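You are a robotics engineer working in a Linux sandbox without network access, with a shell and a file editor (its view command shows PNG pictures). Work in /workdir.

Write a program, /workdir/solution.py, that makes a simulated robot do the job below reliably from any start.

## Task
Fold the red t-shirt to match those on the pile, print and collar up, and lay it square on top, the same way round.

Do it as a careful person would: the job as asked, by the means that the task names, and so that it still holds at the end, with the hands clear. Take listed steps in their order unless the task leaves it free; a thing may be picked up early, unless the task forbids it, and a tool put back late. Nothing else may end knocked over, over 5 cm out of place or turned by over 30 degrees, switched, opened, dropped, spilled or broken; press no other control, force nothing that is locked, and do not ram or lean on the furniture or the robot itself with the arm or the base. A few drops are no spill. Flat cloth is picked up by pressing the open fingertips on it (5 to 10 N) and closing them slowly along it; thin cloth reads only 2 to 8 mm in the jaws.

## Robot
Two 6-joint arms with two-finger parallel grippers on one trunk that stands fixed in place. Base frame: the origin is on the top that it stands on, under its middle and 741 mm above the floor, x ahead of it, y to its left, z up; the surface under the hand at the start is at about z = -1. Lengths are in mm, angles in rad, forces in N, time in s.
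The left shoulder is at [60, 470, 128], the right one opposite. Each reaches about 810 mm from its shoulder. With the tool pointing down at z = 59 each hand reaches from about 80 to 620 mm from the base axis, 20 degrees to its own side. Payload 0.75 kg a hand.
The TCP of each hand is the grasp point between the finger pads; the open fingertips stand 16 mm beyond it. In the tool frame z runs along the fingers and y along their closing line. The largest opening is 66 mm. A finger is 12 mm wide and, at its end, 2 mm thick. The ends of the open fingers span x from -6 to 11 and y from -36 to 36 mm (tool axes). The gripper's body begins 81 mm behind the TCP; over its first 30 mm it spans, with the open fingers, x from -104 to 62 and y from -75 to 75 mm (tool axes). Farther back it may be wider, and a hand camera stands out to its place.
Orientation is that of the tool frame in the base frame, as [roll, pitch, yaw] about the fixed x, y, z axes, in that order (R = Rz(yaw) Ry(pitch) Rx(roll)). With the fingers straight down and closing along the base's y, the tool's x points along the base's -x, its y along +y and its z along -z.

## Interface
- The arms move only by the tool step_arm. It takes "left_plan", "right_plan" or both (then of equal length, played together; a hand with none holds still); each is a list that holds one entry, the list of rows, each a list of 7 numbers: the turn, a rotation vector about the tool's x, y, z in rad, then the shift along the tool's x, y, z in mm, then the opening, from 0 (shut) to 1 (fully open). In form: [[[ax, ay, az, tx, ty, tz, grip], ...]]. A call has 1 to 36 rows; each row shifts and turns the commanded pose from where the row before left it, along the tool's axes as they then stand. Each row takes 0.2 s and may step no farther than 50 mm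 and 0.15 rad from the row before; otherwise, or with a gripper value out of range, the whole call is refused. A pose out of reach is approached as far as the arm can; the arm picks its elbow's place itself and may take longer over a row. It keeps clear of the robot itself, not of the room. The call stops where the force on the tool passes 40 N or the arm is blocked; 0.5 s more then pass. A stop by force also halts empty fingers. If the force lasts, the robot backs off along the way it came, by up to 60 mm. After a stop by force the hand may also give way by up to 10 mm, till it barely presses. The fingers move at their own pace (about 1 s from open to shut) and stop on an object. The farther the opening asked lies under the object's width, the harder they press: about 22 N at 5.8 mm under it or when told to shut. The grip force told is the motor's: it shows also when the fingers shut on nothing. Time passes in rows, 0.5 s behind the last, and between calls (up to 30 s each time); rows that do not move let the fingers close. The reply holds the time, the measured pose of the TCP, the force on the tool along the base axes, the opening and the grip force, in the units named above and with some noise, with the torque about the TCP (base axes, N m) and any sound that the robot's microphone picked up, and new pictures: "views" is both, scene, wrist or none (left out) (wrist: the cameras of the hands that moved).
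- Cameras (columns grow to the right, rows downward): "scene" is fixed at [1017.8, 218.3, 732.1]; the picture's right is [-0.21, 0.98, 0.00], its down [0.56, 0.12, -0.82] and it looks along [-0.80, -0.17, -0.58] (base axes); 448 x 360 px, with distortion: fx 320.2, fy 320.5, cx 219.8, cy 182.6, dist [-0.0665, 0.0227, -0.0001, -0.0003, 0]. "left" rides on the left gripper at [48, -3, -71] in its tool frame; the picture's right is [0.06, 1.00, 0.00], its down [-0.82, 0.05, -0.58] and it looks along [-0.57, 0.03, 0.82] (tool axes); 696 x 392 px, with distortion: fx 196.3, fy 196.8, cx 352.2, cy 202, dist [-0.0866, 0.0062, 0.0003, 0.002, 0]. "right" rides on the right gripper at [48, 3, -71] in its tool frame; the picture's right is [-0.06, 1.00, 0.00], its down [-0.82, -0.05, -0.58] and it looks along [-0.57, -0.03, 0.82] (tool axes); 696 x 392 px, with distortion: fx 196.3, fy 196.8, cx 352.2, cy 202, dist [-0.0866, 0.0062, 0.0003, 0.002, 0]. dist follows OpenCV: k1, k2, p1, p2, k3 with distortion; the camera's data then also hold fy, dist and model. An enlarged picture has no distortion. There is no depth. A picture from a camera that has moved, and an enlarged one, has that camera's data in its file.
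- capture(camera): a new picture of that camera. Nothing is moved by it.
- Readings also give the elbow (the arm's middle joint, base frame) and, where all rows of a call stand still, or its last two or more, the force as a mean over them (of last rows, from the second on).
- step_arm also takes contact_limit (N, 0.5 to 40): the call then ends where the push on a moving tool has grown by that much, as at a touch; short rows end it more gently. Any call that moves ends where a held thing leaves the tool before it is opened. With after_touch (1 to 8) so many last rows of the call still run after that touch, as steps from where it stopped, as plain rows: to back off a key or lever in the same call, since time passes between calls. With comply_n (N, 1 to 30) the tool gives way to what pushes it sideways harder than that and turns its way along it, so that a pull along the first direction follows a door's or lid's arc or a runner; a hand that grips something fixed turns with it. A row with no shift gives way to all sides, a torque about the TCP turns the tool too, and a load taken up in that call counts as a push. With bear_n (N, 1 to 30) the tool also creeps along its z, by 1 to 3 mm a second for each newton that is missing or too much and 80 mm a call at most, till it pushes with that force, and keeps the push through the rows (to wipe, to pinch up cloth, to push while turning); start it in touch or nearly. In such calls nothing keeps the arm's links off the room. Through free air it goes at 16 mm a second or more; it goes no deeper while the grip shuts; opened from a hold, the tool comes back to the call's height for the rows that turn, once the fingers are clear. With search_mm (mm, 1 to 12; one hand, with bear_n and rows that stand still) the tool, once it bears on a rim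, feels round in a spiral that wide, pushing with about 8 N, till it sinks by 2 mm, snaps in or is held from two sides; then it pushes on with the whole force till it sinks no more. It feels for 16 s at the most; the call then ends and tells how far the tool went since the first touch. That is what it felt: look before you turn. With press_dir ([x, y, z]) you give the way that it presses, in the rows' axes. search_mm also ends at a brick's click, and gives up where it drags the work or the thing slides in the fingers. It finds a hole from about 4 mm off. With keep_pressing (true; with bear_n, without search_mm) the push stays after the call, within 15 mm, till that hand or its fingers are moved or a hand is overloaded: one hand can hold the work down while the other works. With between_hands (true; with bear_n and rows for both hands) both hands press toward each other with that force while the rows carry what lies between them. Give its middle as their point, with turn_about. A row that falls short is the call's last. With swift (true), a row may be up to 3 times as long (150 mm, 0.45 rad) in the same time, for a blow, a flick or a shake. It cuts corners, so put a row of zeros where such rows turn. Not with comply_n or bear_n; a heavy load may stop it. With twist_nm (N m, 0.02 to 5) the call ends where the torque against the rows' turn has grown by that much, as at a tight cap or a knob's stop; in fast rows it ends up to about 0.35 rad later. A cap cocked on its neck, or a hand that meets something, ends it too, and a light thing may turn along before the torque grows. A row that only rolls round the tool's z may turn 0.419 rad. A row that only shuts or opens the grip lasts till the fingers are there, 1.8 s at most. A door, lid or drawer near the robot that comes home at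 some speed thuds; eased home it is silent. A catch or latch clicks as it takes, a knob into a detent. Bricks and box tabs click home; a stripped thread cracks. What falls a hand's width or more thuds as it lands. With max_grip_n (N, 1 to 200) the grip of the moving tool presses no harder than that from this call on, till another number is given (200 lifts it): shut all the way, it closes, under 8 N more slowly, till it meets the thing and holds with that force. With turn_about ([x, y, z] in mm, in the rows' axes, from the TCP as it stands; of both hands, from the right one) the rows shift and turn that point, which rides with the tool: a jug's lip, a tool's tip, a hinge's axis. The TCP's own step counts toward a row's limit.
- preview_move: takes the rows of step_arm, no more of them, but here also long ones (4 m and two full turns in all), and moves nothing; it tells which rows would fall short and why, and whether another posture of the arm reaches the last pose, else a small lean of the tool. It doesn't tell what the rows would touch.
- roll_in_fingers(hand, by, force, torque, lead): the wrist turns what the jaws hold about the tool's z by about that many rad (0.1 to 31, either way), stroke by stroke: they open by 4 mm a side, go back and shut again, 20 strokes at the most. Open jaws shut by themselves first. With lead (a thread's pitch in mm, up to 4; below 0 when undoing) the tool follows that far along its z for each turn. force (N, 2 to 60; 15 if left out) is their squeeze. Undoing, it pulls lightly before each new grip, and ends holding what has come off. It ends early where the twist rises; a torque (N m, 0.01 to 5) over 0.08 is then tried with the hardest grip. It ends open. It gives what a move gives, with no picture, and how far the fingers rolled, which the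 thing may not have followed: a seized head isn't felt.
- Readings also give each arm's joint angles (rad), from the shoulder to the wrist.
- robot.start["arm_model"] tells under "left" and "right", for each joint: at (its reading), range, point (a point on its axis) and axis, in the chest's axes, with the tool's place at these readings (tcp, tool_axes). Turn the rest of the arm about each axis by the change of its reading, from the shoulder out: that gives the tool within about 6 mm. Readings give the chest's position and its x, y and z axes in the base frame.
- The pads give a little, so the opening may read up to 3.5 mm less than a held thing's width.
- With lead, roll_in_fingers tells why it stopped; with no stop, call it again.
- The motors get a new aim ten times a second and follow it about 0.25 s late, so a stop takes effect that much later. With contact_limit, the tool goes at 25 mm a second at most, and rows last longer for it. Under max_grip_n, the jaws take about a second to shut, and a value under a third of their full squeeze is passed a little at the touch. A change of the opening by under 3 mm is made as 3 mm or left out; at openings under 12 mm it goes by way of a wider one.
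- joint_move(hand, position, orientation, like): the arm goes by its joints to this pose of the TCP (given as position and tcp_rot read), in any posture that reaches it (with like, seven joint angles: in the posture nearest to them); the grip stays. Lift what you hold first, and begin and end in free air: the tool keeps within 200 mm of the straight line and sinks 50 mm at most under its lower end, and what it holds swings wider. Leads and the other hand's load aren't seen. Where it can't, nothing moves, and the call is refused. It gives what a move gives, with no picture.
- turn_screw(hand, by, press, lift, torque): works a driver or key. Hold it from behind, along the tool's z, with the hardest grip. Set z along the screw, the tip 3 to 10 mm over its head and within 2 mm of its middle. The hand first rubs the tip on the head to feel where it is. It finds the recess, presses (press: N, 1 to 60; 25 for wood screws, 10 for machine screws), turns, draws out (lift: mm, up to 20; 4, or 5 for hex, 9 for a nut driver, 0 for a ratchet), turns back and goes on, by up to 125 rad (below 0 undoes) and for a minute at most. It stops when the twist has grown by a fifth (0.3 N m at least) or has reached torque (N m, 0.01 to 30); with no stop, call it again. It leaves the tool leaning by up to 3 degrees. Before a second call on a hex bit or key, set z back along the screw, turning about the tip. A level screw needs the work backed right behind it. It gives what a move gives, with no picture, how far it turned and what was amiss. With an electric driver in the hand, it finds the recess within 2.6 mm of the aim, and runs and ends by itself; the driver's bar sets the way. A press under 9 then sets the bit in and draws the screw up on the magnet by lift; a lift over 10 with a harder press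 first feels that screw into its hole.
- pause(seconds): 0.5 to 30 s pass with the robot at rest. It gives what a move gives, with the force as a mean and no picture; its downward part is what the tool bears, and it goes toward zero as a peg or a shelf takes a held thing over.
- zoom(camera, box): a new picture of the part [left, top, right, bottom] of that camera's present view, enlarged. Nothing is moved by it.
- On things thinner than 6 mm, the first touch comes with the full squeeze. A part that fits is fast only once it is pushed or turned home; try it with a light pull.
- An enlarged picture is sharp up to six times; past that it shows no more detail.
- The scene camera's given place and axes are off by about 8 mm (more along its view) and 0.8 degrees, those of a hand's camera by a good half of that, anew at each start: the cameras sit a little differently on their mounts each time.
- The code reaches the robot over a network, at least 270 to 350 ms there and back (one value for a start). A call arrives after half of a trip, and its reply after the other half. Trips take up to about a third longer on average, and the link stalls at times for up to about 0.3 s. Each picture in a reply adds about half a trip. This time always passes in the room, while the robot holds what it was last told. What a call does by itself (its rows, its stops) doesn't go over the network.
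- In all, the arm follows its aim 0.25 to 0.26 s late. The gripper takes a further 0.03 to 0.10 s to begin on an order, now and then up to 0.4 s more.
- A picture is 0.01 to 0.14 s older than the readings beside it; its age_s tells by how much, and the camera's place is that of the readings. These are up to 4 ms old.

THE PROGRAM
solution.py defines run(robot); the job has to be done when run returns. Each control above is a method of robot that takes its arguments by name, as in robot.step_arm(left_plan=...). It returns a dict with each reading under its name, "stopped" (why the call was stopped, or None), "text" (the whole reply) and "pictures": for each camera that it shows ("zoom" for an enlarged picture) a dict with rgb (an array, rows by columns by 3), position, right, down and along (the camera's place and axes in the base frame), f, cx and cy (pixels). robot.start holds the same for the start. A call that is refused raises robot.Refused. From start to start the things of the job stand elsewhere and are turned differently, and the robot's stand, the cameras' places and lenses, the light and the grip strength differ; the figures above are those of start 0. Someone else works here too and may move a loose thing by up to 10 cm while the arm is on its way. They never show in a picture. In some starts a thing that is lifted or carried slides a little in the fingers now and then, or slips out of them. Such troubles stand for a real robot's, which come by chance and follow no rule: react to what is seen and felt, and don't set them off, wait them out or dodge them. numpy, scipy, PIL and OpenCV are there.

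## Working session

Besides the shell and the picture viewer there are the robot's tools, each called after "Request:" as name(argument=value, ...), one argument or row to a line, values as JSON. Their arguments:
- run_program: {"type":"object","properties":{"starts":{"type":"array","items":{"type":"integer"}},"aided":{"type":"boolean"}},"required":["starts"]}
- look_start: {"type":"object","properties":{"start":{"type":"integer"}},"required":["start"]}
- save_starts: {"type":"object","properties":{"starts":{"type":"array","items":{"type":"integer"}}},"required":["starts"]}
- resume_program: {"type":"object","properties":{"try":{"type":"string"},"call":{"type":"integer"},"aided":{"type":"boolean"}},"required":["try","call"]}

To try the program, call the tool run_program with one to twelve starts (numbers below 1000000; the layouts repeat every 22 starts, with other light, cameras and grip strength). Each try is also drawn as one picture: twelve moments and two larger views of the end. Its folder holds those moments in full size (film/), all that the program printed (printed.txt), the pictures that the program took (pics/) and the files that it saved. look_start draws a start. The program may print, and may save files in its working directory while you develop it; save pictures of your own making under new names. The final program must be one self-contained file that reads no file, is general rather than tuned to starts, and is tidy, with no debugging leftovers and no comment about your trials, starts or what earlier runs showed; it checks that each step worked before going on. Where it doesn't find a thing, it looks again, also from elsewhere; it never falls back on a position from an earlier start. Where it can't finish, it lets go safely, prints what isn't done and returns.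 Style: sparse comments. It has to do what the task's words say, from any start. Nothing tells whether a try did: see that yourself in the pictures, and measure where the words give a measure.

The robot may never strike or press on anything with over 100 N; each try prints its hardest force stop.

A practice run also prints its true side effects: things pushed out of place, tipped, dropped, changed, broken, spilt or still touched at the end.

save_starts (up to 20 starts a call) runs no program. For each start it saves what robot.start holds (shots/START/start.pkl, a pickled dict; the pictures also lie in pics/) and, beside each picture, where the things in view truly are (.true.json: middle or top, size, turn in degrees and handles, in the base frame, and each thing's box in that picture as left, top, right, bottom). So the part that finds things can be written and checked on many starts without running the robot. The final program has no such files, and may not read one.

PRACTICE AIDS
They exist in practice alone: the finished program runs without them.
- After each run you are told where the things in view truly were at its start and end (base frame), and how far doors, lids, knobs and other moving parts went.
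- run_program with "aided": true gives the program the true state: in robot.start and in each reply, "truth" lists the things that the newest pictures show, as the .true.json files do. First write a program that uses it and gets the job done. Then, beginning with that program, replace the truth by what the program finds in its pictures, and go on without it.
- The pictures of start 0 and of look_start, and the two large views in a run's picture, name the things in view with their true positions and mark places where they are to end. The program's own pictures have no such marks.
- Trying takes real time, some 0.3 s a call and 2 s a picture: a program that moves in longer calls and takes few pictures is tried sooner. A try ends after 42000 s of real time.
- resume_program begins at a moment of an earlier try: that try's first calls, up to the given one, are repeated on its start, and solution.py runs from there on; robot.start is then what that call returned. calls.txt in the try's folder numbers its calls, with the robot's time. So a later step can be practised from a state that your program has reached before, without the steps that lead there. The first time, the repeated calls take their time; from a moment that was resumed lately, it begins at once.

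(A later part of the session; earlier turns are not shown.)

View /workdir/pics/a.png

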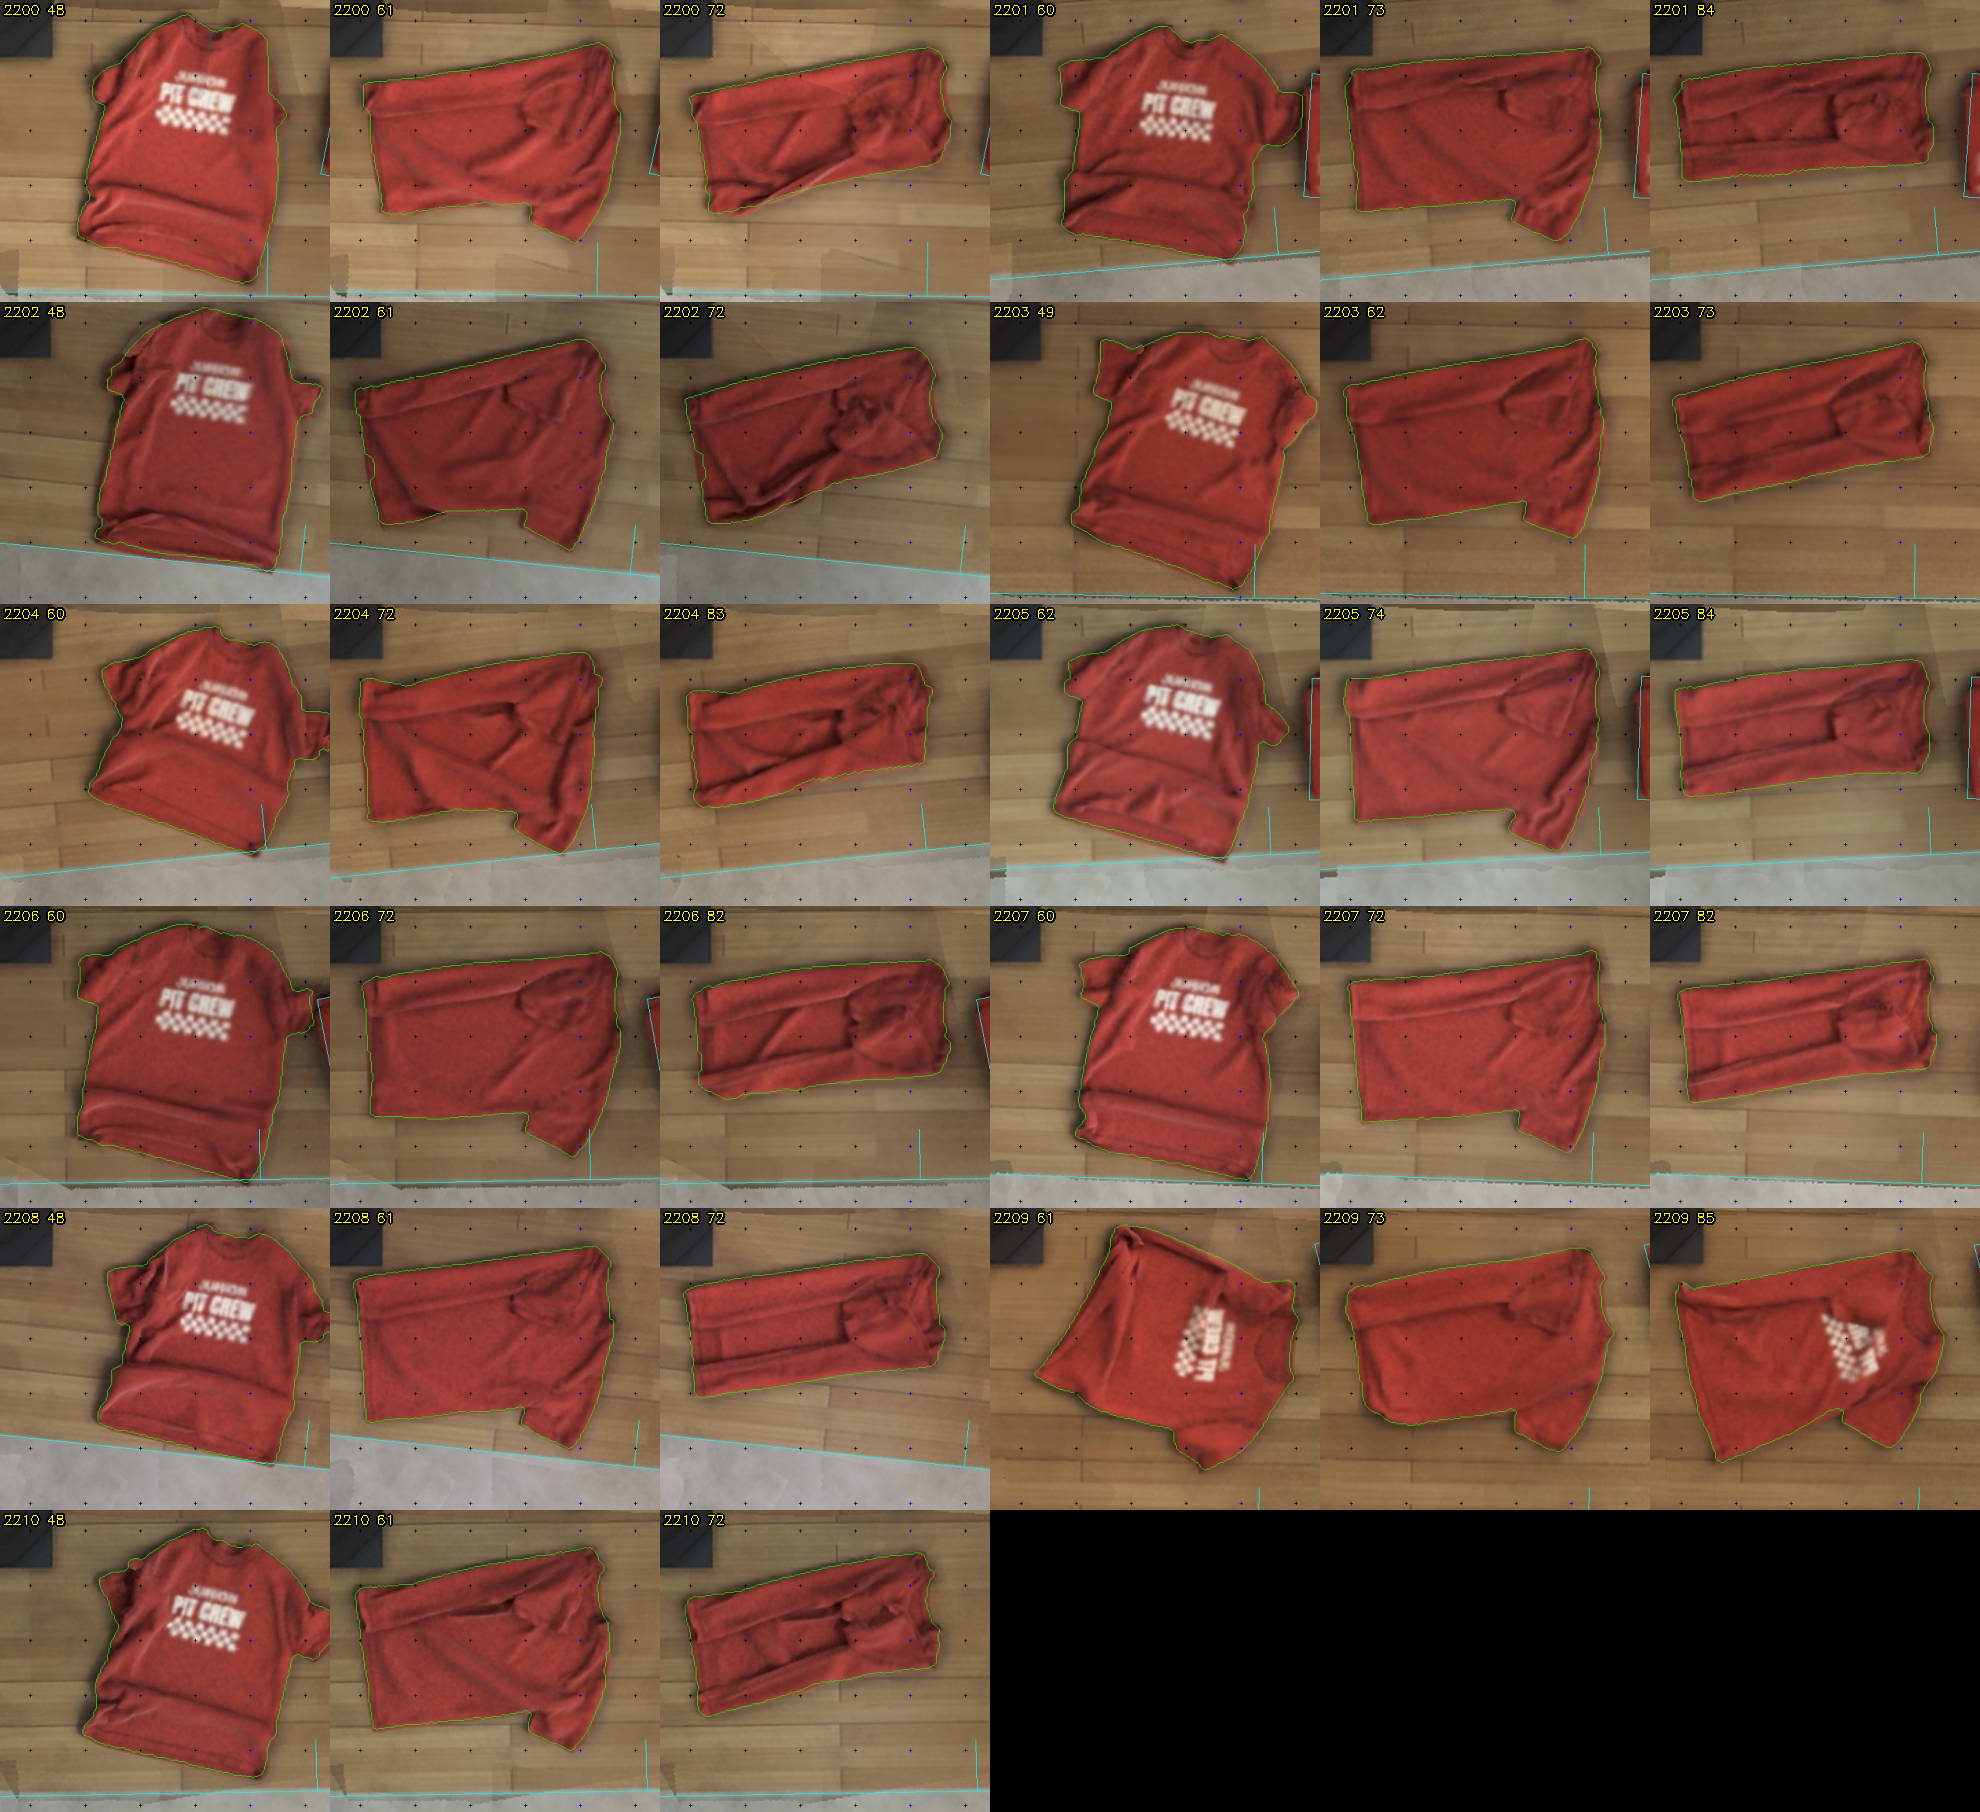

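```bash
cd /workdir && ls src && wc -l src/* solution.py && diff -r src /tmp/src_032 && cat src/d_job.py
```

```text
a_arm.py
b_see.py
c_work.py
d_job.py
z_dbg.py
   299 src/a_arm.py
   404 src/b_see.py
   338 src/c_work.py
   602 src/d_job.py
   139 src/z_dbg.py
  1608 solution.py
  3390 total
# ---------------------------------------------------------------- the steps of the job

SLEEVE, SHOULDER_TIP, SHOULDER_SLOPE, PRINT_UP = 85.0, 397.0, 0.64, 314.0
COLLAR_LINE = np.r_[np.linspace([0, BODY_LENGTH - 10], [-200, BODY_LENGTH - 10], 5), [[-260, 410], [-330, 370]]]
GYRATION = 90.0
AWAY, BACK = 1, -1
MOST_STEPS, MOST_SETBACKS = 30, 6


def partly(yaws, grips, share):
    """The hands' yaws when they have made only a share of their turns."""
    return {h: yaws[h] - (1 - share) * grip.turn for h, grip in grips.items()}


class Job(Bench):
    """Shakes the shirt out, spreads it, folds both sides in, folds it in half and stacks it."""

    def __init__(self, robot):
        super().__init__(robot)
        self.collar_way = None
        self.folds = self.turns = 0
        self.leniency = 1.0
        self.shaken_by, self.failed_pushes = [], []
        self.flaw = None

    @property
    def hands(self):
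        """The hand on the pile's side, and the other one."""
        return HANDS if self.pile.centre[1] > 0 else HANDS[::-1]

    @property
    def packet_length(self):
        """The pile's top face, which is what is measured, ends short of its rounded edges."""
        return self.pile.length + 17

    @property
    def flap(self):
        """How much narrower the first fold makes the shirt."""
        return (BODY_WIDTH - self.pile.width) / 2 + 5

    @property
    def print_area(self):
        return area((self.ink > 0.4) & self.mask)

    def take(self, grips, *legs, **limits):
        """Pinches the cloth, unless the arms could not carry it along the legs."""
        states = self.plan(grips, *legs, **limits)
        if states:
            self.pinch(states, grips)
            self.collar_way, self.folds = None, 0
        return bool(states)

    def handle(self, grips, *legs, **release):
        if not self.take(grips, *legs):
            return False
        for leg in legs:
            self.carry(*leg(self.yaws))
        self.let_go(**release)
        return True

    def tip_pairs(self):
        """Pairs of tips for the left and right hand. Sleeves and hem corners lie far apart and away from the print."""
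        ink = sum(cloth_map(self.views, self.level + z)[1] for z in (10, 25, 40)) * morph(self.mask, cv2.MORPH_DILATE, 10)
        near_print = cv2.GaussianBlur(ink, (0, 0), 45 / CELL)
        near_print /= near_print.max() + 1e-3
        to_collar = np.zeros(2) if self.collar_way is None else heading(self.collar_way)

        def merit(pair):
            left, right = pair
            apart = left[0] - right[0]
            spent = any(np.linalg.norm(tip[0] - p) < 80 for tip in pair for p in self.shaken_by[:1])
            return (np.linalg.norm(apart) + 20 * unit(apart)[1] + (left[0] + right[0]) @ to_collar - 400 * spent
                    - 300 * (left[2] + right[2]) - 330 * sample(near_print, [left[0], right[0]]).sum())

        pairs = [p for p in itertools.permutations(tips(self.mask), 2) if unit(p[0][0] - p[1][0])[1] > -0.3]
        dbg("pairs", [(round(merit(p)), p[0][0].round().tolist(), p[1][0].round().tolist()) for p in sorted(pairs, key=merit, reverse=True)[:3]])  #D
        return [dict(zip(HANDS, p)) for p in sorted(pairs, key=merit, reverse=True)]

    def find_place(self, angles, handed, resting, border, reaches):
        """The frame that keeps resting points on the table, a border off the pile and (hand, point, least, most) in reach."""
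        origins = GRID[::3, ::3].reshape(-1, 2)
        origins = origins[(origins[:, 0] > 60) & (abs(origins[:, 1]) < 480)]
        options = []
        for angle in angles:
            frame = Flank([0, 0], angle, handed)
            cost = 3 * np.maximum(15 - self.table_room(origins[:, None] + frame.place(resting)).min(axis=1), 0)
            if len(border):
                cost += np.maximum(45 - self.pile.distance(origins[:, None] + frame.place(border)).min(axis=1), 0) ** 2 / 100
            for hand, point, least, most in reaches:
                points = origins + frame.place(point)
                distance = reach(hand, points)
                cost += ((distance - distance.clip(least, most)) ** 2 + self.cramped(hand, points) ** 2) / 40
                cost += 0.03 * abs(distance - distance.clip(least + 60, most - 80))
            options.append(Flank(origins[cost.argmin()], angle, handed))
            options[-1].cost = cost.min() + 15 * abs(angle - np.mean(angles))
        return min(options, key=lambda frame: frame.cost)

    def lane(self, length, span, farthest, border, grips, way=AWAY):
        """A place to lay the shirt out, away from the robot or back toward it, with the next (hand, point) grips in reach."""
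        inner, outer = self.hands
        reaches = [(h, [half, up], least, most) for h, half in ((inner, span / 2), (outer, -span / 2))
                   for up, least, most in ((-20, 190, 680), (length - BITE, 230, farthest))]
        resting, angles = [[-60, 0], [60, 0], [-150, length - 5], [150, length - 5]], np.arange(-5, 56, 5)
        if way == BACK:
            resting, angles = [*resting, *border, [-150, 25]], angles + 100
        return self.find_place(-SIDE[inner] * np.radians(angles), way * SIDE[inner], resting,
                               [*border, [0, 0], [0, length / 2]], reaches + [(h, p, 245, 660) for h, p in grips])

    def across(self, lane, up, z, span, yaws, tilt=0.0):
        """A stop with the hands across a lane. Tilt lowers the one on the pile's side."""
        return self.holding({h: (*lane.place([half * np.cos(tilt), up]), z - half * np.sin(tilt))
                             for h, half in zip(self.hands, (span / 2, -span / 2))}, yaws, spread=0.65 * abs(tilt))

    def laying(self, lane, span, length, yaws):
        """Stops that lay a shirt that hangs at full length along a lane, with a pleat if the lane is short."""
        hang, pleat, ahead = BODY_LENGTH - BITE + 14, (BODY_LENGTH - length) / 2, length - 100
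        return [self.across(lane, up, z, span, yaws) | {"step": step} for up, z, step in (
            (-35, hang + 14, 12), (30, hang - 25, 14), (90, hang - 85, 25), (ahead, hang - ahead, 46),
            (ahead - pleat, hang - ahead - pleat, 46), (length - BITE, 12, 46))]

    def shake_out(self, pair, folded):
        """Lifts the shirt by two tips, holds one above the other so that it unrolls, and lays it down."""
        lane = self.lane(320, 435, 725, np.linspace([175, -40], [240, 310], 5), zip(self.hands, ([150, 0], [-150, 0])))
        aloft = Flank([320, -210 * lane.handed], 0, lane.handed)
        grips = {h: TipGrip(tip, wrap(lane.angle + SIDE[h] * np.pi / 2 - angle_of(tip[1]))) for h, tip in pair.items()}
        span = min(np.linalg.norm(grips["left"].point - grips["right"].point), 420)

        def lift(yaws):
            return [self.across(aloft, 0, 200, span, yaws), self.across(aloft, 0, 320, span, yaws, min(span / 580, 0.5))]

        def stretch(yaws):
            return [self.across(aloft, 0, 320, 425, yaws, 0.5) | {"step": 5}]

        def lay(yaws, wide=435):
            course = ((100, 450), (-20, 400), (-20, 330), (300, 50), (315, 30), (290, 12))
            return [self.across(aloft, 0, 380, wide - 15, yaws, wide / 435),
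                    *(self.across(lane, up, z, wide, yaws) for up, z in course)]

        dbg("shake_out", lane.corner, np.degrees(lane.angle).round(), round(lane.cost), round(span))  #D
        if not self.take(grips, lift, stretch, lay, dearest=4 if folded else 2):
            return False
        self.carry(*lift(self.yaws))
        taut = self.arms.run(stretch(self.yaws), contact_limit=15 if folded else 25)
        self.check_held(None)
        wide = np.linalg.norm((self.arms.measured("left") - self.arms.measured("right"))[:3]) - 10 if taut else 435
        stops = lay(self.yaws, wide)
        if taut:
            longer = [stops[0], self.across(lane, 0, 480, wide, self.yaws), *self.laying(lane, wide, 335, self.yaws)]
            stops = longer if self.arms.is_free(longer) else stops
        self.carry(*stops)

        # Should this not have opened the shirt, the next shake spares the tip that was held longer, or else thicker.
        ends = sorted(HANDS, reverse=True,
                      key=lambda h: (any(np.linalg.norm(pair[h][0] - p) < 80 for p in self.shaken_by), self.arms.width(h)))
        self.shaken_by = [self.arms.state[h][:2] for h in ends]
        self.let_go()
        return True

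    def spread_out(self, flank, way=AWAY):
        """Hangs the shirt up by its hem, so that the shoulders fall open, and lays it out. The way decides which face is up."""
        inner, outer = self.hands
        span = min(flank.width, BODY_WIDTH + 10) - 2 * BITE
        lanes = {length: self.lane(length, span, 660, [[170, 25], [210, 140], [160, 240], [160, length]],
                                   [(inner, [115 * way, 35]), (outer, [130 * way, length - 15])], way)
                 for length in (330, 360, 390, BODY_LENGTH)}
        length, lane = min(lanes.items(), key=lambda item: item[1].cost - 0.25 * item[0])
        leftward = SIDE[inner] * lane.out
        corners = sorted((edge_near(self.mask, flank.place([out, 0])) for out in (-BITE, BITE - flank.width)),
                         key=lambda p: -p @ leftward)
        grips = {h: EdgeGrip(p + BITE * flank.up, -flank.up, unit(p - q)) for h, p, q in zip(HANDS, corners, corners[::-1])}
        grips["left"].turn = grips["right"].turn = turn = wrap(angle_of(leftward) - angle_of(corners[0] - corners[1]))

        def lift(yaws):
            start = np.mean(corners, axis=0) + 100 * flank.up
            return [self.across(Flank(start + share * (lane.corner - start), lane.angle - (1 - share) * turn, lane.handed),
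                                0, z, span, partly(yaws, grips, share))
                    for share, z in ((0, 250), (0.3, 440), (0.7, 490), (1, 480))]

        dbg("spread_out", lane.corner, np.degrees(lane.angle).round(), length, round(lane.cost), round(span))  #D
        if not self.handle(grips, lift, lambda yaws: self.laying(lane, span, length, yaws),
                           brush=dict.fromkeys(HANDS, 40 * lane.up), narrow=HANDS):
            return False
        self.collar_way, self.turns, self.shaken_by = lane.angle + np.pi, 0, []
        return True

    def draw_in(self, pair):
        """Draws the shirt by one of two tips, so that they come to lie side by side between the arms."""
        spots = GRID[::4, ::4].reshape(-1, 2)
        crowded = 5 * np.maximum(50 - self.room(spots), 0)
        half = np.linalg.norm(pair["left"][0] - pair["right"][0]) / 2
        ahead = 310 + 0.5 * (310 - np.mean([tip[0][0] for tip in pair.values()]))
        wished = {h: [ahead, half * SIDE[h] - 70 * SIDE[self.hands[0]]] for h in HANDS}
        goals = {h: spots[np.argmin(np.linalg.norm(spots - wished[h], axis=1) + crowded)] for h in HANDS}
        middle = GRID[self.mask].mean(axis=0)
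        for end in sorted(HANDS, key=lambda h: -np.linalg.norm(goals[h] - middle)):
            tip, goal = pair[end], goals[end]
            hand = min(HANDS, key=lambda h: abs(reach(h, tip[0]) - 380))
            grip = TipGrip(tip, np.clip(wrap(angle_of(goal - middle) - angle_of(tip[1])), -1, 1))
            dbg("draw_in", tip[0], goal)  #D
            if np.linalg.norm(goal - tip[0]) > 70 and self.handle(
                    {hand: grip}, lambda yaws: [self.holding({hand: (*goal, z)}, yaws, step=35) for z in (35, 10)]):
                return True
        return False

    def folding_place(self):
        """Where the near crease should lie for folding: collar toward the pile, all later grips within reach."""
        sleeve_hand, hem_hand = self.hands
        side, seam = SIDE[sleeve_hand], self.flap - BODY_WIDTH
        resting = [[0, 0], [0, BODY_LENGTH - 25], [seam + 15, 15], [seam - SLEEVE + 35, 340]]
        reaches = [(hem_hand, [0, 0], 190, 600), (sleeve_hand, [15, BODY_LENGTH - 50], 245, 600),
                   (hem_hand, [seam + 15, BITE], 245, 600), (sleeve_hand, [seam - SLEEVE + 25, 335], 0, 660),
                   (hem_hand, [15 - self.pile.width, BODY_LENGTH - 25], 0, 570), (sleeve_hand, [-15, 280], 0, 600)]
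        return self.find_place(side * np.radians(np.arange(86, 111, 4)), side, resting, COLLAR_LINE, reaches)

    def turn_over(self, flank):
        """Hangs the shirt up by a line along one side, and lays it toward the robot with its other face up.

        What lies beyond that line falls to the upper side, so a shirt that lay print up gets its first fold this way.
        """
        sleeve_hand, hem_hand = self.hands
        goal, print_up = self.folding_place(), self.print_area > 1500
        upper, inset, hem_inset = flank, BITE, BITE
        if print_up:
            chest, inset, hem_inset = print_frame(self.ink, self.mask, flank.angle), self.flap - 10, self.flap - 17
            # Having hung by the other shoulder draws the collar toward it.
            seam = BODY_WIDTH / 2 - (18 if self.turns else 0)
            upper = Flank(chest.place([-flank.handed * seam, -PRINT_UP]), chest.angle, flank.handed)
        out, up = upper.own(GRID[self.mask]).T
        line = min(-inset, out[up > 0.8 * up.max()].max() - 20)
        top, usual = up[abs(out - line) < 3].max(), SHOULDER_TIP + SHOULDER_SLOPE * inset
        grips = {hem_hand: EdgeGrip(edge_near(self.mask, flank.place([-hem_inset, 0])) + BITE * flank.up, -flank.up),
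                 sleeve_hand: EdgeGrip(upper.place([line, top - BITE - 3]), upper.way(heading(1.27)), bite=BITE + 2)}
        held = {hem_hand: BITE - 10, sleeve_hand: np.clip(top - 6, usual - 15, 440) - BITE + 15}
        start, mean = np.mean([g.point for g in grips.values()], axis=0) - 100 * flank.out, np.mean(list(held.values()))
        angle = angle_of(grips[sleeve_hand].point - grips[hem_hand].point)
        grips["left"].turn = grips["right"].turn = turn = wrap(goal.angle - angle)
        body = BODY_WIDTH - inset
        drop = body + SLEEVE

        def lift(yaws):
            stops = []
            for share, z in ((0, 180), (0.25, drop - 60), (0.5, drop + 25), (0.75, drop + 35), (1, drop + 35)):
                frame = Flank(start + share * (goal.place([-200, mean]) - start), angle + share * turn, goal.handed)
                points = {h: frame.place([0, (u - mean) * min(0.94 + share / 8, 1)]) for h, u in held.items()}
                ahead = max(150 - min(p[0] for p in points.values()), 0)
                stops.append(self.holding({h: (p[0] + ahead, p[1], z) for h, p in points.items()}, partly(yaws, grips, share)))
            return stops

        def lay(yaws):
            return [self.holding({h: (*goal.place([-away, u]), z) for h, u in held.items()}, yaws, step=step)
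                    for away, z, step in ((drop + pull, drop + 35, 30), (drop + pull, drop + 12, 8), (body + pull, body, 22),
< truncated lines 265-356 >
...eway=0.3)
                 for h, a in sides.items()}
        grips["left"].turn = grips["right"].turn = turn = wrap(pile.angle - packet.angle)
        half = (np.ptp(list(sides.values())) + pile.width) / 4 - 24
        aside, end = [np.mean(list(sides.values())), line + 2] - (low + high) / 2
        held = {h: np.array([aside + np.sign(a) * half, 0]) for h, a in sides.items()}
        top, hang = pile.height - self.level + 5, high[1] - line
        first = end + hang - 45
        # The hanging end drifts toward the outstretched arm.
        askew = Box(pile.centre + [0, 6 * SIDE[self.hands[0]]], pile.angle)

        def over(frame, up, z, yaws, pitch=0.0, step=30):
            return self.holding({h: (*frame.place(p + [0, up]), z) for h, p in held.items()},
                                yaws, -pitch * frame.up, LayerGrip.tilt, step=step)

        def lift(yaws):
            start = packet.place([0, line + 0.25 * hang])
            return [over(Box(start + share * (askew.place([0, first]) - start), packet.angle + share * turn), 0,
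                         top + hang + 20, partly(yaws, grips, share)) for share in np.linspace(0, 1, 5)]

        def touch(yaws):
            return [over(askew, up, top + z, yaws, pitch) for up, z, pitch in (
                (first, hang - 15, 0), (end + 65, 95, 0.3), (end + 20, 55, 0.3))]

        def lay(yaws):
            return [over(pile, end - 2, top + 28, yaws, 0.3, 15), over(pile, end, top + 17, yaws, 0.1, 15)]

        dbg("stack", packet.centre, packet.angle, packet.width, packet.length, turn, sides, round(hang), round(end))  #D
        if not self.take(grips, lift, touch, lay):
            return False
        for h in HANDS:
            held[h] += packet.own(packet.centre + self.misses[h])
        dbg("held", held)  #D
        for leg in (lift, touch, lay):
            self.carry(*leg(self.yaws))
        self.carry({h: shifted(self.arms.state[h], self.arms.lag(h).clip([-8, -8, 0], 8)) for h in HANDS})
        self.let_go({h: 28 * np.sign(a) * pile.across for h, a in sides.items()})
        self.stacked, self.mask = True, np.zeros_like(self.mask)
        return True

    def awkwardness(self, pile):
        """By how much a pile misses the zone in which both hands can lay a shirt on it."""
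        misses = []
        for h in HANDS:
            across = SIDE[h] * np.sign(pile.across[1]) * (pile.width / 2 - 30)
            spots = pile.place([[across, 70 - pile.length / 2], [across, pile.length / 2 - 35]])
            misses += [reach(h, spots) - reach(h, spots).clip([190, 215], [700, 720]), self.cramped(h, spots)]
        return np.linalg.norm(misses)

    def intrusion(self, pile):
        """How far a pile reaches into the middle of the table, which is needed for folding."""
        return max(160 - (pile.rim()[:, 1] * SIDE[self.hands[0]]).min(), 0)

    def slides(self):
        """Arcs along which a push on one side moves the pile, as (effort, its poses, that side, the push's slant)."""
        pile = self.pile
        for face, slant, distance, turn in itertools.product(range(4), np.linspace(-0.3, 0.3, 5), range(15, 340, 15),
                                                             np.linspace(-0.9, 0.9, 19)):
            way = pile.angle + (face - 1) * np.pi / 2 + slant
            if GYRATION ** 2 * abs(turn) / distance + 110 * abs(slant) < (78, 62)[face % 2]:
                yield 0.1 * distance + 15 * abs(turn) + 20 * abs(slant), [
                    Box(pile.centre + distance * k * np.sinc(turn * k / 2 / np.pi) * heading(way + turn * k / 2),
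                        pile.angle + turn * k, pile.width, pile.length) for k in np.linspace(0, 1, 5)]

    def pushing(self, poses):
        """Stops at which the open fingertips of one hand push a box through its poses, low down, or None."""
        first, way = poses[0], poses[2].own(poses[3].centre) - poses[2].own(poses[1].centre)
        inward = heading(np.round(angle_of(way) / np.pi * 2) * np.pi / 2)
        beside = GYRATION ** 2 * (poses[3].angle - poses[1].angle) * np.array([way[1], -way[0]]) / (way @ way)
        place = beside - way * (abs(inward) @ [first.width, self.packet_length] / 2 + 4 + beside @ inward) / (way @ inward)
        if any(np.linalg.norm(first.place(place) - spot) < 25 for spot in self.failed_pushes):
            return None
        for lean, hand, run_up in itertools.product((0.5 if self.stacked else 0.35, 0.3, 0.2, 0.6, 0.1), self.hands, (45, 28)):
            steps = [(first, run_up + 10, 90), (first, run_up, 8), *((p, 0, 8) for p in poses),
                     (poses[-1], 20, 14), (poses[-1], 30, 90)]
            ahead = bearing(hand, poses[2].place(place))
            yaw = ahead + wrap(angle_of(poses[2].place(inward) - poses[2].centre) + np.pi - ahead)
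            states = [np.array([*p.place(place - back * inward), self.floor + z, yaw + p.angle - poses[2].angle,
                                *lean * (p.place(inward) - p.centre), 1]) for p, back, z in steps]
            if all(inverse(hand, s, 1) is not None for s in states[1:-1]):
                states = [reaching(hand, s[:3], s[3], 1, s[4:6]) for s in states]
                if all(arm_balls(hand, s, self.fixed) is not None for s in states):
                    return [{hand: s} for s in states]
        return None

    def shove(self, cost, both_ways=True):
        """Slides the pile to where cost is least, and from where it can be slid back. Returns False if no push helps."""
        keep_off = depth_in(self.mask)

        def crowding(poses):
            points = np.concatenate([p.rim() for p in poses])
            return max(25 - self.table_room(points).min(), 0) + max(35 + sample(keep_off, points).max(), 0)

        present = cost(self.pile)
        options = [(cost(poses[-1]) + effort + 3 * crowding(poses[2:]), poses)
                   for effort, poses in self.slides() if cost(poses[-1]) < present - 18]
        for _, poses in sorted(options, key=lambda o: o[0])[:300]:
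            stops = self.pushing(poses)
            if stops and sample(keep_off, [s[:2] for stop in stops for s in stop.values()]).max() < -45 and (
                    not both_ways or self.pushing(poses[::-1])):
                dbg("shove", stops[2], round(present), round(cost(poses[-1])), poses[-1].centre.round(), np.degrees(poses[-1].angle).round())  #D
                self.arms.travel({h: self.aside(h) for h in HANDS} | stops[0], views="both")
                self.check_unmoved(self.pictures())
                push = [stop | {"step": step} for stop, step in zip(stops[1:], (22, 18, 22, 22, 22, 12, 8, 22))]
                self.failed_pushes += [s[:2] for s in stops[2].values()]
                if self.arms.would_fall_short(push):
                    dbg("PREVIEW short")  #D
                    continue
                self.arms.move(*push)
                self.failed_pushes.pop()
                self.set_pile(lost := self.pile.carried_to(poses[-1]))
                self.look(poses[-1].centre)
                if self.pile is lost:
                    raise Setback("the pile is not where it was pushed")
                return True
        return False

    def shove_until(self, cost, enough, **options):
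        for _ in range(4):
            if cost(self.pile) < enough or not self.shove(cost, **options):
                break

    def clear_folding_place(self):
        if self.intrusion(self.pile) > 45:
            self.shove(lambda pile: self.intrusion(pile) + 0.6 * self.awkwardness(pile))

    def misplacement(self, pile, slack=1):
        return np.hypot(np.linalg.norm(pile.centre - self.home.centre) / slack, 100 * wrap(pile.angle - self.home.angle))

    def put_pile_back(self):
        """Slides the pile to where it stood, short of touching the robot. Turning it on the spot takes a detour."""
        for slack in (1, 5, 1):
            self.shove_until(lambda pile: self.misplacement(pile, slack) + 1.5 * max(22 - robot_room(pile.rim()).min(), 0),
                             31, both_ways=False)

    def inspect(self):
        """Checks the shirt on the pile. One that lies badly is taken off again, as long as patience lasts."""
        self.flaw = "the shirt on the pile could not be checked"
        self.look(self.pile.centre, track_pile=False)
        pile = self.pile
        top = folded_top(self.views, self.cloth & (pile.distance(GRID) < 80), self.level, angle=pile.angle)
        dbg_map("end", self.views, pile.height + 20, [], [pile])  #D
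        if top is None:
            self.flaw = "the shirt on the pile shows no print"
        else:
            low, high = np.percentile(pile.own(GRID[top.mask]), [0.3, 99.7], axis=0)
            beyond = np.array([-low, high]) - [pile.width / 2, pile.length / 2]
            dbg("TOP", pile.own(top.centre).round(), round(top.width), round(top.length), np.degrees(wrap(top.angle - pile.angle)).round(), top.height - self.level, (pile.own(top.print) - pile.own(pile.print)).round(), beyond.T.ravel().round())  #D
            square = -28 < beyond.min() and beyond.max() < 28 and abs(wrap(top.angle - pile.angle)) < 0.22
            self.flaw = None if square else "the shirt does not lie square on the pile"
        if self.flaw and self.leniency < 1.5:
            self.leniency += 0.2
            ways = {h: SIDE[h] * np.sign(pile.across[1]) for h in HANDS}
            shoulders = {h: (pile.place([way * (pile.width / 2 - 30), pile.length / 2 - 40]), unit(way * pile.across + pile.up))
                         for h, way in ways.items()}
            self.stacked = False
            self.stacked = not self.shake_out(shoulders, True)
        if self.stacked and top:
            pile.height, self.beneath = top.height, Box(top.own(pile.centre), pile.angle - top.angle)
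            self.set_pile(pile)

    def is_tidy(self, box, far):
        """Whether the folds made so far came out as they should."""
        if self.folds == 1:
            misses = [(far.width + self.flap - BODY_WIDTH + 5) / 33, (far.length - BODY_LENGTH) / 35] if far.whole else [np.inf]
        else:
            size, play = (([self.pile.width - 8, BODY_LENGTH - 5], [22, 38]) if self.folds == 2 else
                          ([self.pile.width + 1, self.packet_length], [18, 22]))
            misses = [*np.subtract([box.width, box.length], size) / play,
                      box.distance(outline(self.mask)).max() / 32, (area(self.mask) / (box.width * box.length) - 1) / 0.09]
        if self.folds < 3:
            misses.append(self.print_area / 600)
        elif self.print_area > 6000:
            misses.append(box.own(GRID[(self.ink > 0.4) & self.mask].mean(axis=0))[0] / 30)
        else:
            return False
        dbg("tidy", self.folds, np.round(misses, 2))  #D
        return np.abs(misses).max() < self.leniency

    def fold_on(self):
        """Makes the next fold. Turning the shirt over undoes an untidy one. Returns False if neither is possible."""
        box = fit_box(self.mask, self.collar_way)
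        far = flank_of(self.mask, box, -SIDE[self.hands[0]])
        dbg("box", self.folds, box.centre.round(), np.degrees(box.angle).round(), round(box.width), round(box.length), "ink", self.print_area, "far", {k: np.round(v * 1.0, 2).tolist() for k, v in vars(far).items() if k in "corner angle width length whole"})  #D
        if not self.folds:
            hem_lies_far = far.straight and far.width > BODY_WIDTH - 45 and far.up[0] < -0.5
            if self.print_area < 1500 and hem_lies_far and self.spread_out(far, BACK):
                return True
        elif not self.is_tidy(box, far):
            self.leniency += 0.1
        elif self.folds == 1 and self.fold_side(far):
            return True
        elif self.folds == 2 and any(self.fold_in_half(box, hands, shift)
                                     for hands in (self.hands, self.hands[::-1]) for shift in (0, 25, 50)):
            return True
        elif self.folds == 3:
            self.shove_until(self.awkwardness, 30)
            if self.stack(fit_box(self.mask, box.angle)):
                self.inspect()
                return True
        patience = 6 if self.print_area > 1500 else 3
        spread = self.folds == 2 or area(self.mask) > 0.62 * BODY_WIDTH * BODY_LENGTH
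        return spread and box.length > BODY_LENGTH - 120 and self.turns < patience and self.turn_over(far)

    def next_step(self):
        """Does what the shirt's present shape calls for."""
        if not self.mask.any():
            self.interpret(self.tour(SURVEY + OVERVIEW))
        if not self.mask.any():
            raise Setback("no shirt in view")
        if self.folds < 3:
            self.clear_folding_place()
        found = flanks(self.mask, (self.ink > 0.4) & self.mask) if self.folds < 2 else []
        if self.collar_way is not None and found and found[0].sure and abs(wrap(found[0].angle - self.collar_way)) > 0.8:
            self.collar_way, self.folds = None, 0
        if self.collar_way is not None:
            done = self.fold_on()
        else:
            done = any(self.spread_out(flank) for flank in found if flank.doubt < (32 if self.shaken_by else 25))
        if not done and not any(self.shake_out(pair, self.folds > 0) or self.draw_in(pair) for pair in self.tip_pairs()[:4]):
            raise Setback("the shirt is out of reach")

    def attempt(self, action, *arguments):
        """Whether an action went through. If not, the hands are emptied."""
        try:
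            action(*arguments)
        except (Setback, ValueError, IndexError) as setback:
            print(f"Setback: {setback}.")
            dbg("SETBACK", traceback.format_exc() if not isinstance(setback, Setback) else setback)  #D
            if not isinstance(setback, Setback):
                self.collar_way, self.folds = None, 0
            self.put_down()
            return False
        return True


def run(robot):
    job = Job(robot)
    dbg_job(job)  #D
    if not any(job.attempt(job.survey, ahead) for ahead in (0, 40, 80)):
        print("Not done: the shirt, the pile or room to fold was not found.")
        return
    setbacks = 0
    for _ in range(MOST_STEPS):
        setbacks = 0 if job.attempt(job.next_step) else setbacks + 1
        if job.stacked or setbacks == MOST_SETBACKS:
            break
        job.attempt(job.look) or job.attempt(job.look)
        if dbg_enough(job): break  #D
    for _ in range(3):
        if job.attempt(job.put_pile_back):
            break
        job.attempt(job.look)
    job.attempt(job.arms.travel, {h: job.aside(h) for h in HANDS})
    dbg_end(job)  #D

    astray = np.linalg.norm(job.pile.centre - job.home.centre) > 50 or abs(wrap(job.pile.angle - job.home.angle)) > 0.5
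    undone = [job.flaw if job.stacked else "the shirt does not lie folded on the pile",
              astray and "the pile is not back in its place"]
    print("Not done: " + "; ".join(filter(None, undone)) + "." if any(undone) else "The shirt lies folded on the pile.")
```

```bash
cd /workdir && sed -n 262,358p src/d_job.py
```

```text
        """Folds the second side in by its hem corner and cuff, so that the shirt is as wide as the pile."""
        sleeve_hand, hem_hand = self.hands
        out, up = flank.own(GRID[self.mask]).T
        cuff = flank.place([out.max() - 38, up[abs(out - out.max() + 25) < 5].mean()])
        grips = {hem_hand: EdgeGrip(edge_near(self.mask, flank.place([0, BITE])) - BITE * flank.out, flank.out, -flank.up),
                 sleeve_hand: EdgeGrip(cuff, flank.out, bite=34)}
        held = {h: flank.own(grip.point) for h, grip in grips.items()}
        rungs = np.arange(30, flank.length - 50, 10)
        slope, far = theilslopes([out[abs(up - r) < 5].min() for r in rungs], rungs, method="joint")[:2]
        # A first fold that came out narrow is matched by a narrow second one, to keep the collar in the middle.
        surplus = out.max() - far - slope * held[sleeve_hand][1] - (BODY_WIDTH + SLEEVE - self.flap)
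        creases = {h: far + slope * p[1] + self.pile.width + np.clip(0.6 * surplus, -4, 12) for h, p in held.items()}
        held[sleeve_hand][1] += 6

        def swing(yaws):
            return [self.holding({h: (*flank.place([creases[h] + (p[0] - creases[h]) * np.cos(angle), p[1]]),
                                      18 + 12 * (h == sleeve_hand) * angle / np.pi + 0.7 * (p[0] - creases[h]) * np.sin(angle))
                                  for h, p in held.items()}, yaws, 0.16 * angle * flank.out, step=30)
                    for angle in np.radians([50, 90, 130, 160, 180])]

        dbg("fold_side", round(surplus), held, creases)  #D
        if not self.handle(grips, swing, brush={hem_hand: -38 * flank.out, sleeve_hand: -28 * flank.out}, narrow=[hem_hand]):
            return False
        self.collar_way, self.folds = flank.angle, 2
        return True

    def sides_at(self, box, up):
        """Where the shirt's two sides lie across a box."""
        own = box.own(GRID[self.mask])
        return np.percentile(own[abs(own[:, 1] - up) < 8, 0], [0.5, 99.5])

    def fold_in_half(self, strip, hands, shift):
        """Lifts the shoulders, which draws the hem within reach, and lays them a little beyond it."""
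        own, bite, jut = strip.own(GRID[self.mask]), 36, 2 * self.packet_length + 64 - strip.length
        collar, hem = np.percentile(own[:, 1], 99.8), -strip.length / 2
        near_first = sorted(self.sides_at(strip, collar - 65) + [17, -17], key=lambda a: a * strip.across[0])
        held = {h: np.array([a, own[abs(own[:, 0] - a) < 4, 1].max() - bite]) for h, a in zip(hands, near_first)}
        grips = {h: EdgeGrip(strip.place(p), strip.up, bite=bite, leeway=0.3) for h, p in held.items()}
        line, shift = np.mean([p[1] for p in held.values()]), shift * np.sign(strip.across[0])
        fold_edge = np.linspace([-strip.width / 2, (hem + collar - jut) / 2], [strip.width / 2, (hem + collar - jut) / 2], 7)
        draw = next(d for d in range(0, 355, 5) if self.pile.distance(strip.place(fold_edge + [0, d])).min() < 32
                    or max(reach(h, strip.place([p[0], hem + d])) for h, p in held.items()) < 585 or d == 350
                    or max(reach(h, strip.place(p + [0, d - 135])) for h, p in held.items()) > 750 and d > 150)

        def at(aside, up, z, slope, yaws, lean=0.0):
            """A stop for the middle of the line between the hands, where the cloth rises toward the collar by slope."""
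            points = {h: (*strip.place([1.047 * a + aside, up + (u - line) * np.cos(slope)]), z + (u - line) * np.sin(slope))
                      for h, (a, u) in held.items()}
            return self.holding(points, yaws, lean * strip.up, step=31)

        def lift(yaws):
            return [at(shift / 2, line, 100, 0.7, yaws), at(shift, line + draw - 125, 225, 1.2, yaws)]

        def lay(yaws, end=hem + draw, aside=shift):
            course = ((275, 110, 1.9, 0), (110, 100, 2.6, 0.1), (25, 60, 2.95, 0.2), (0, 27, np.pi, 0.3))
            return [at(aside + (shift - aside) * back / 290, end - jut + collar - line + back, z, slope, yaws, lean)
                    for back, z, slope, lean in course]

        dbg("fold_in_half", strip.centre.round(), round(strip.width), round(strip.length), collar, held, draw, jut)  #D
        if not self.take(grips, lift, lay):
            return False
        self.carry(*lift(self.yaws), views="both")
        across, up = strip.own(GRID[cloth_map(self.pictures(), self.level + 8)[0]]).T
        near_hem, end, aside = (abs(across - shift / 2) < strip.width / 2 + 35) & (abs(up - hem - draw) < 90), hem + draw, shift
        if area(near_hem) > 3000:
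            end = np.percentile(up[near_hem], 4)
            sides = np.percentile(across[near_hem & (up < end + 50)], [2, 98])
            aside = sides.mean() - np.mean(near_first) if abs(np.ptp(sides) - strip.width) < 30 else shift
        dbg("hem end", hem + draw, end, aside)  #D
        dbg_map("drawn", self.pictures(), self.level + 8, [cloth_map(self.pictures(), self.level + 8)[0]], [strip.place([[-120, end], [120, end]])])  #D
        self.carry(*lay(self.yaws, end, aside))
        self.let_go(dict.fromkeys(HANDS, -45 * strip.up))
        self.collar_way, self.folds = strip.angle + np.pi, 3
        return True

    def stack(self, packet):
        """Lifts the folded shirt by both sides, near its stiff folded end, and lays it on the pile collar first."""
        pile, bite = self.pile, 42
        low, high = np.percentile(packet.own(GRID[self.mask]), [0.5, 99.5], axis=0)
        line = 80 - packet.length / 2
        sides = dict(zip(HANDS, sorted(self.sides_at(packet, line), key=lambda a: -a * pile.across[1])))
        grips = {h: LayerGrip(packet.place([a - np.sign(a) * bite, line]), np.sign(a) * packet.across, bite=bite, leeway=0.3)
                 for h, a in sides.items()}
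        grips["left"].turn = grips["right"].turn = turn = wrap(pile.angle - packet.angle)
        half = (np.ptp(list(sides.values())) + pile.width) / 4 - 24
        aside, end = [np.mean(list(sides.values())), line + 2] - (low + high) / 2
        held = {h: np.array([aside + np.sign(a) * half, 0]) for h, a in sides.items()}
        top, hang = pile.height - self.level + 5, high[1] - line
        first = end + hang - 45
        # The hanging end drifts toward the outstretched arm.
        askew = Box(pile.centre + [0, 6 * SIDE[self.hands[0]]], pile.angle)

        def over(frame, up, z, yaws, pitch=0.0, step=30):
            return self.holding({h: (*frame.place(p + [0, up]), z) for h, p in held.items()},
                                yaws, -pitch * frame.up, LayerGrip.tilt, step=step)

        def lift(yaws):
```

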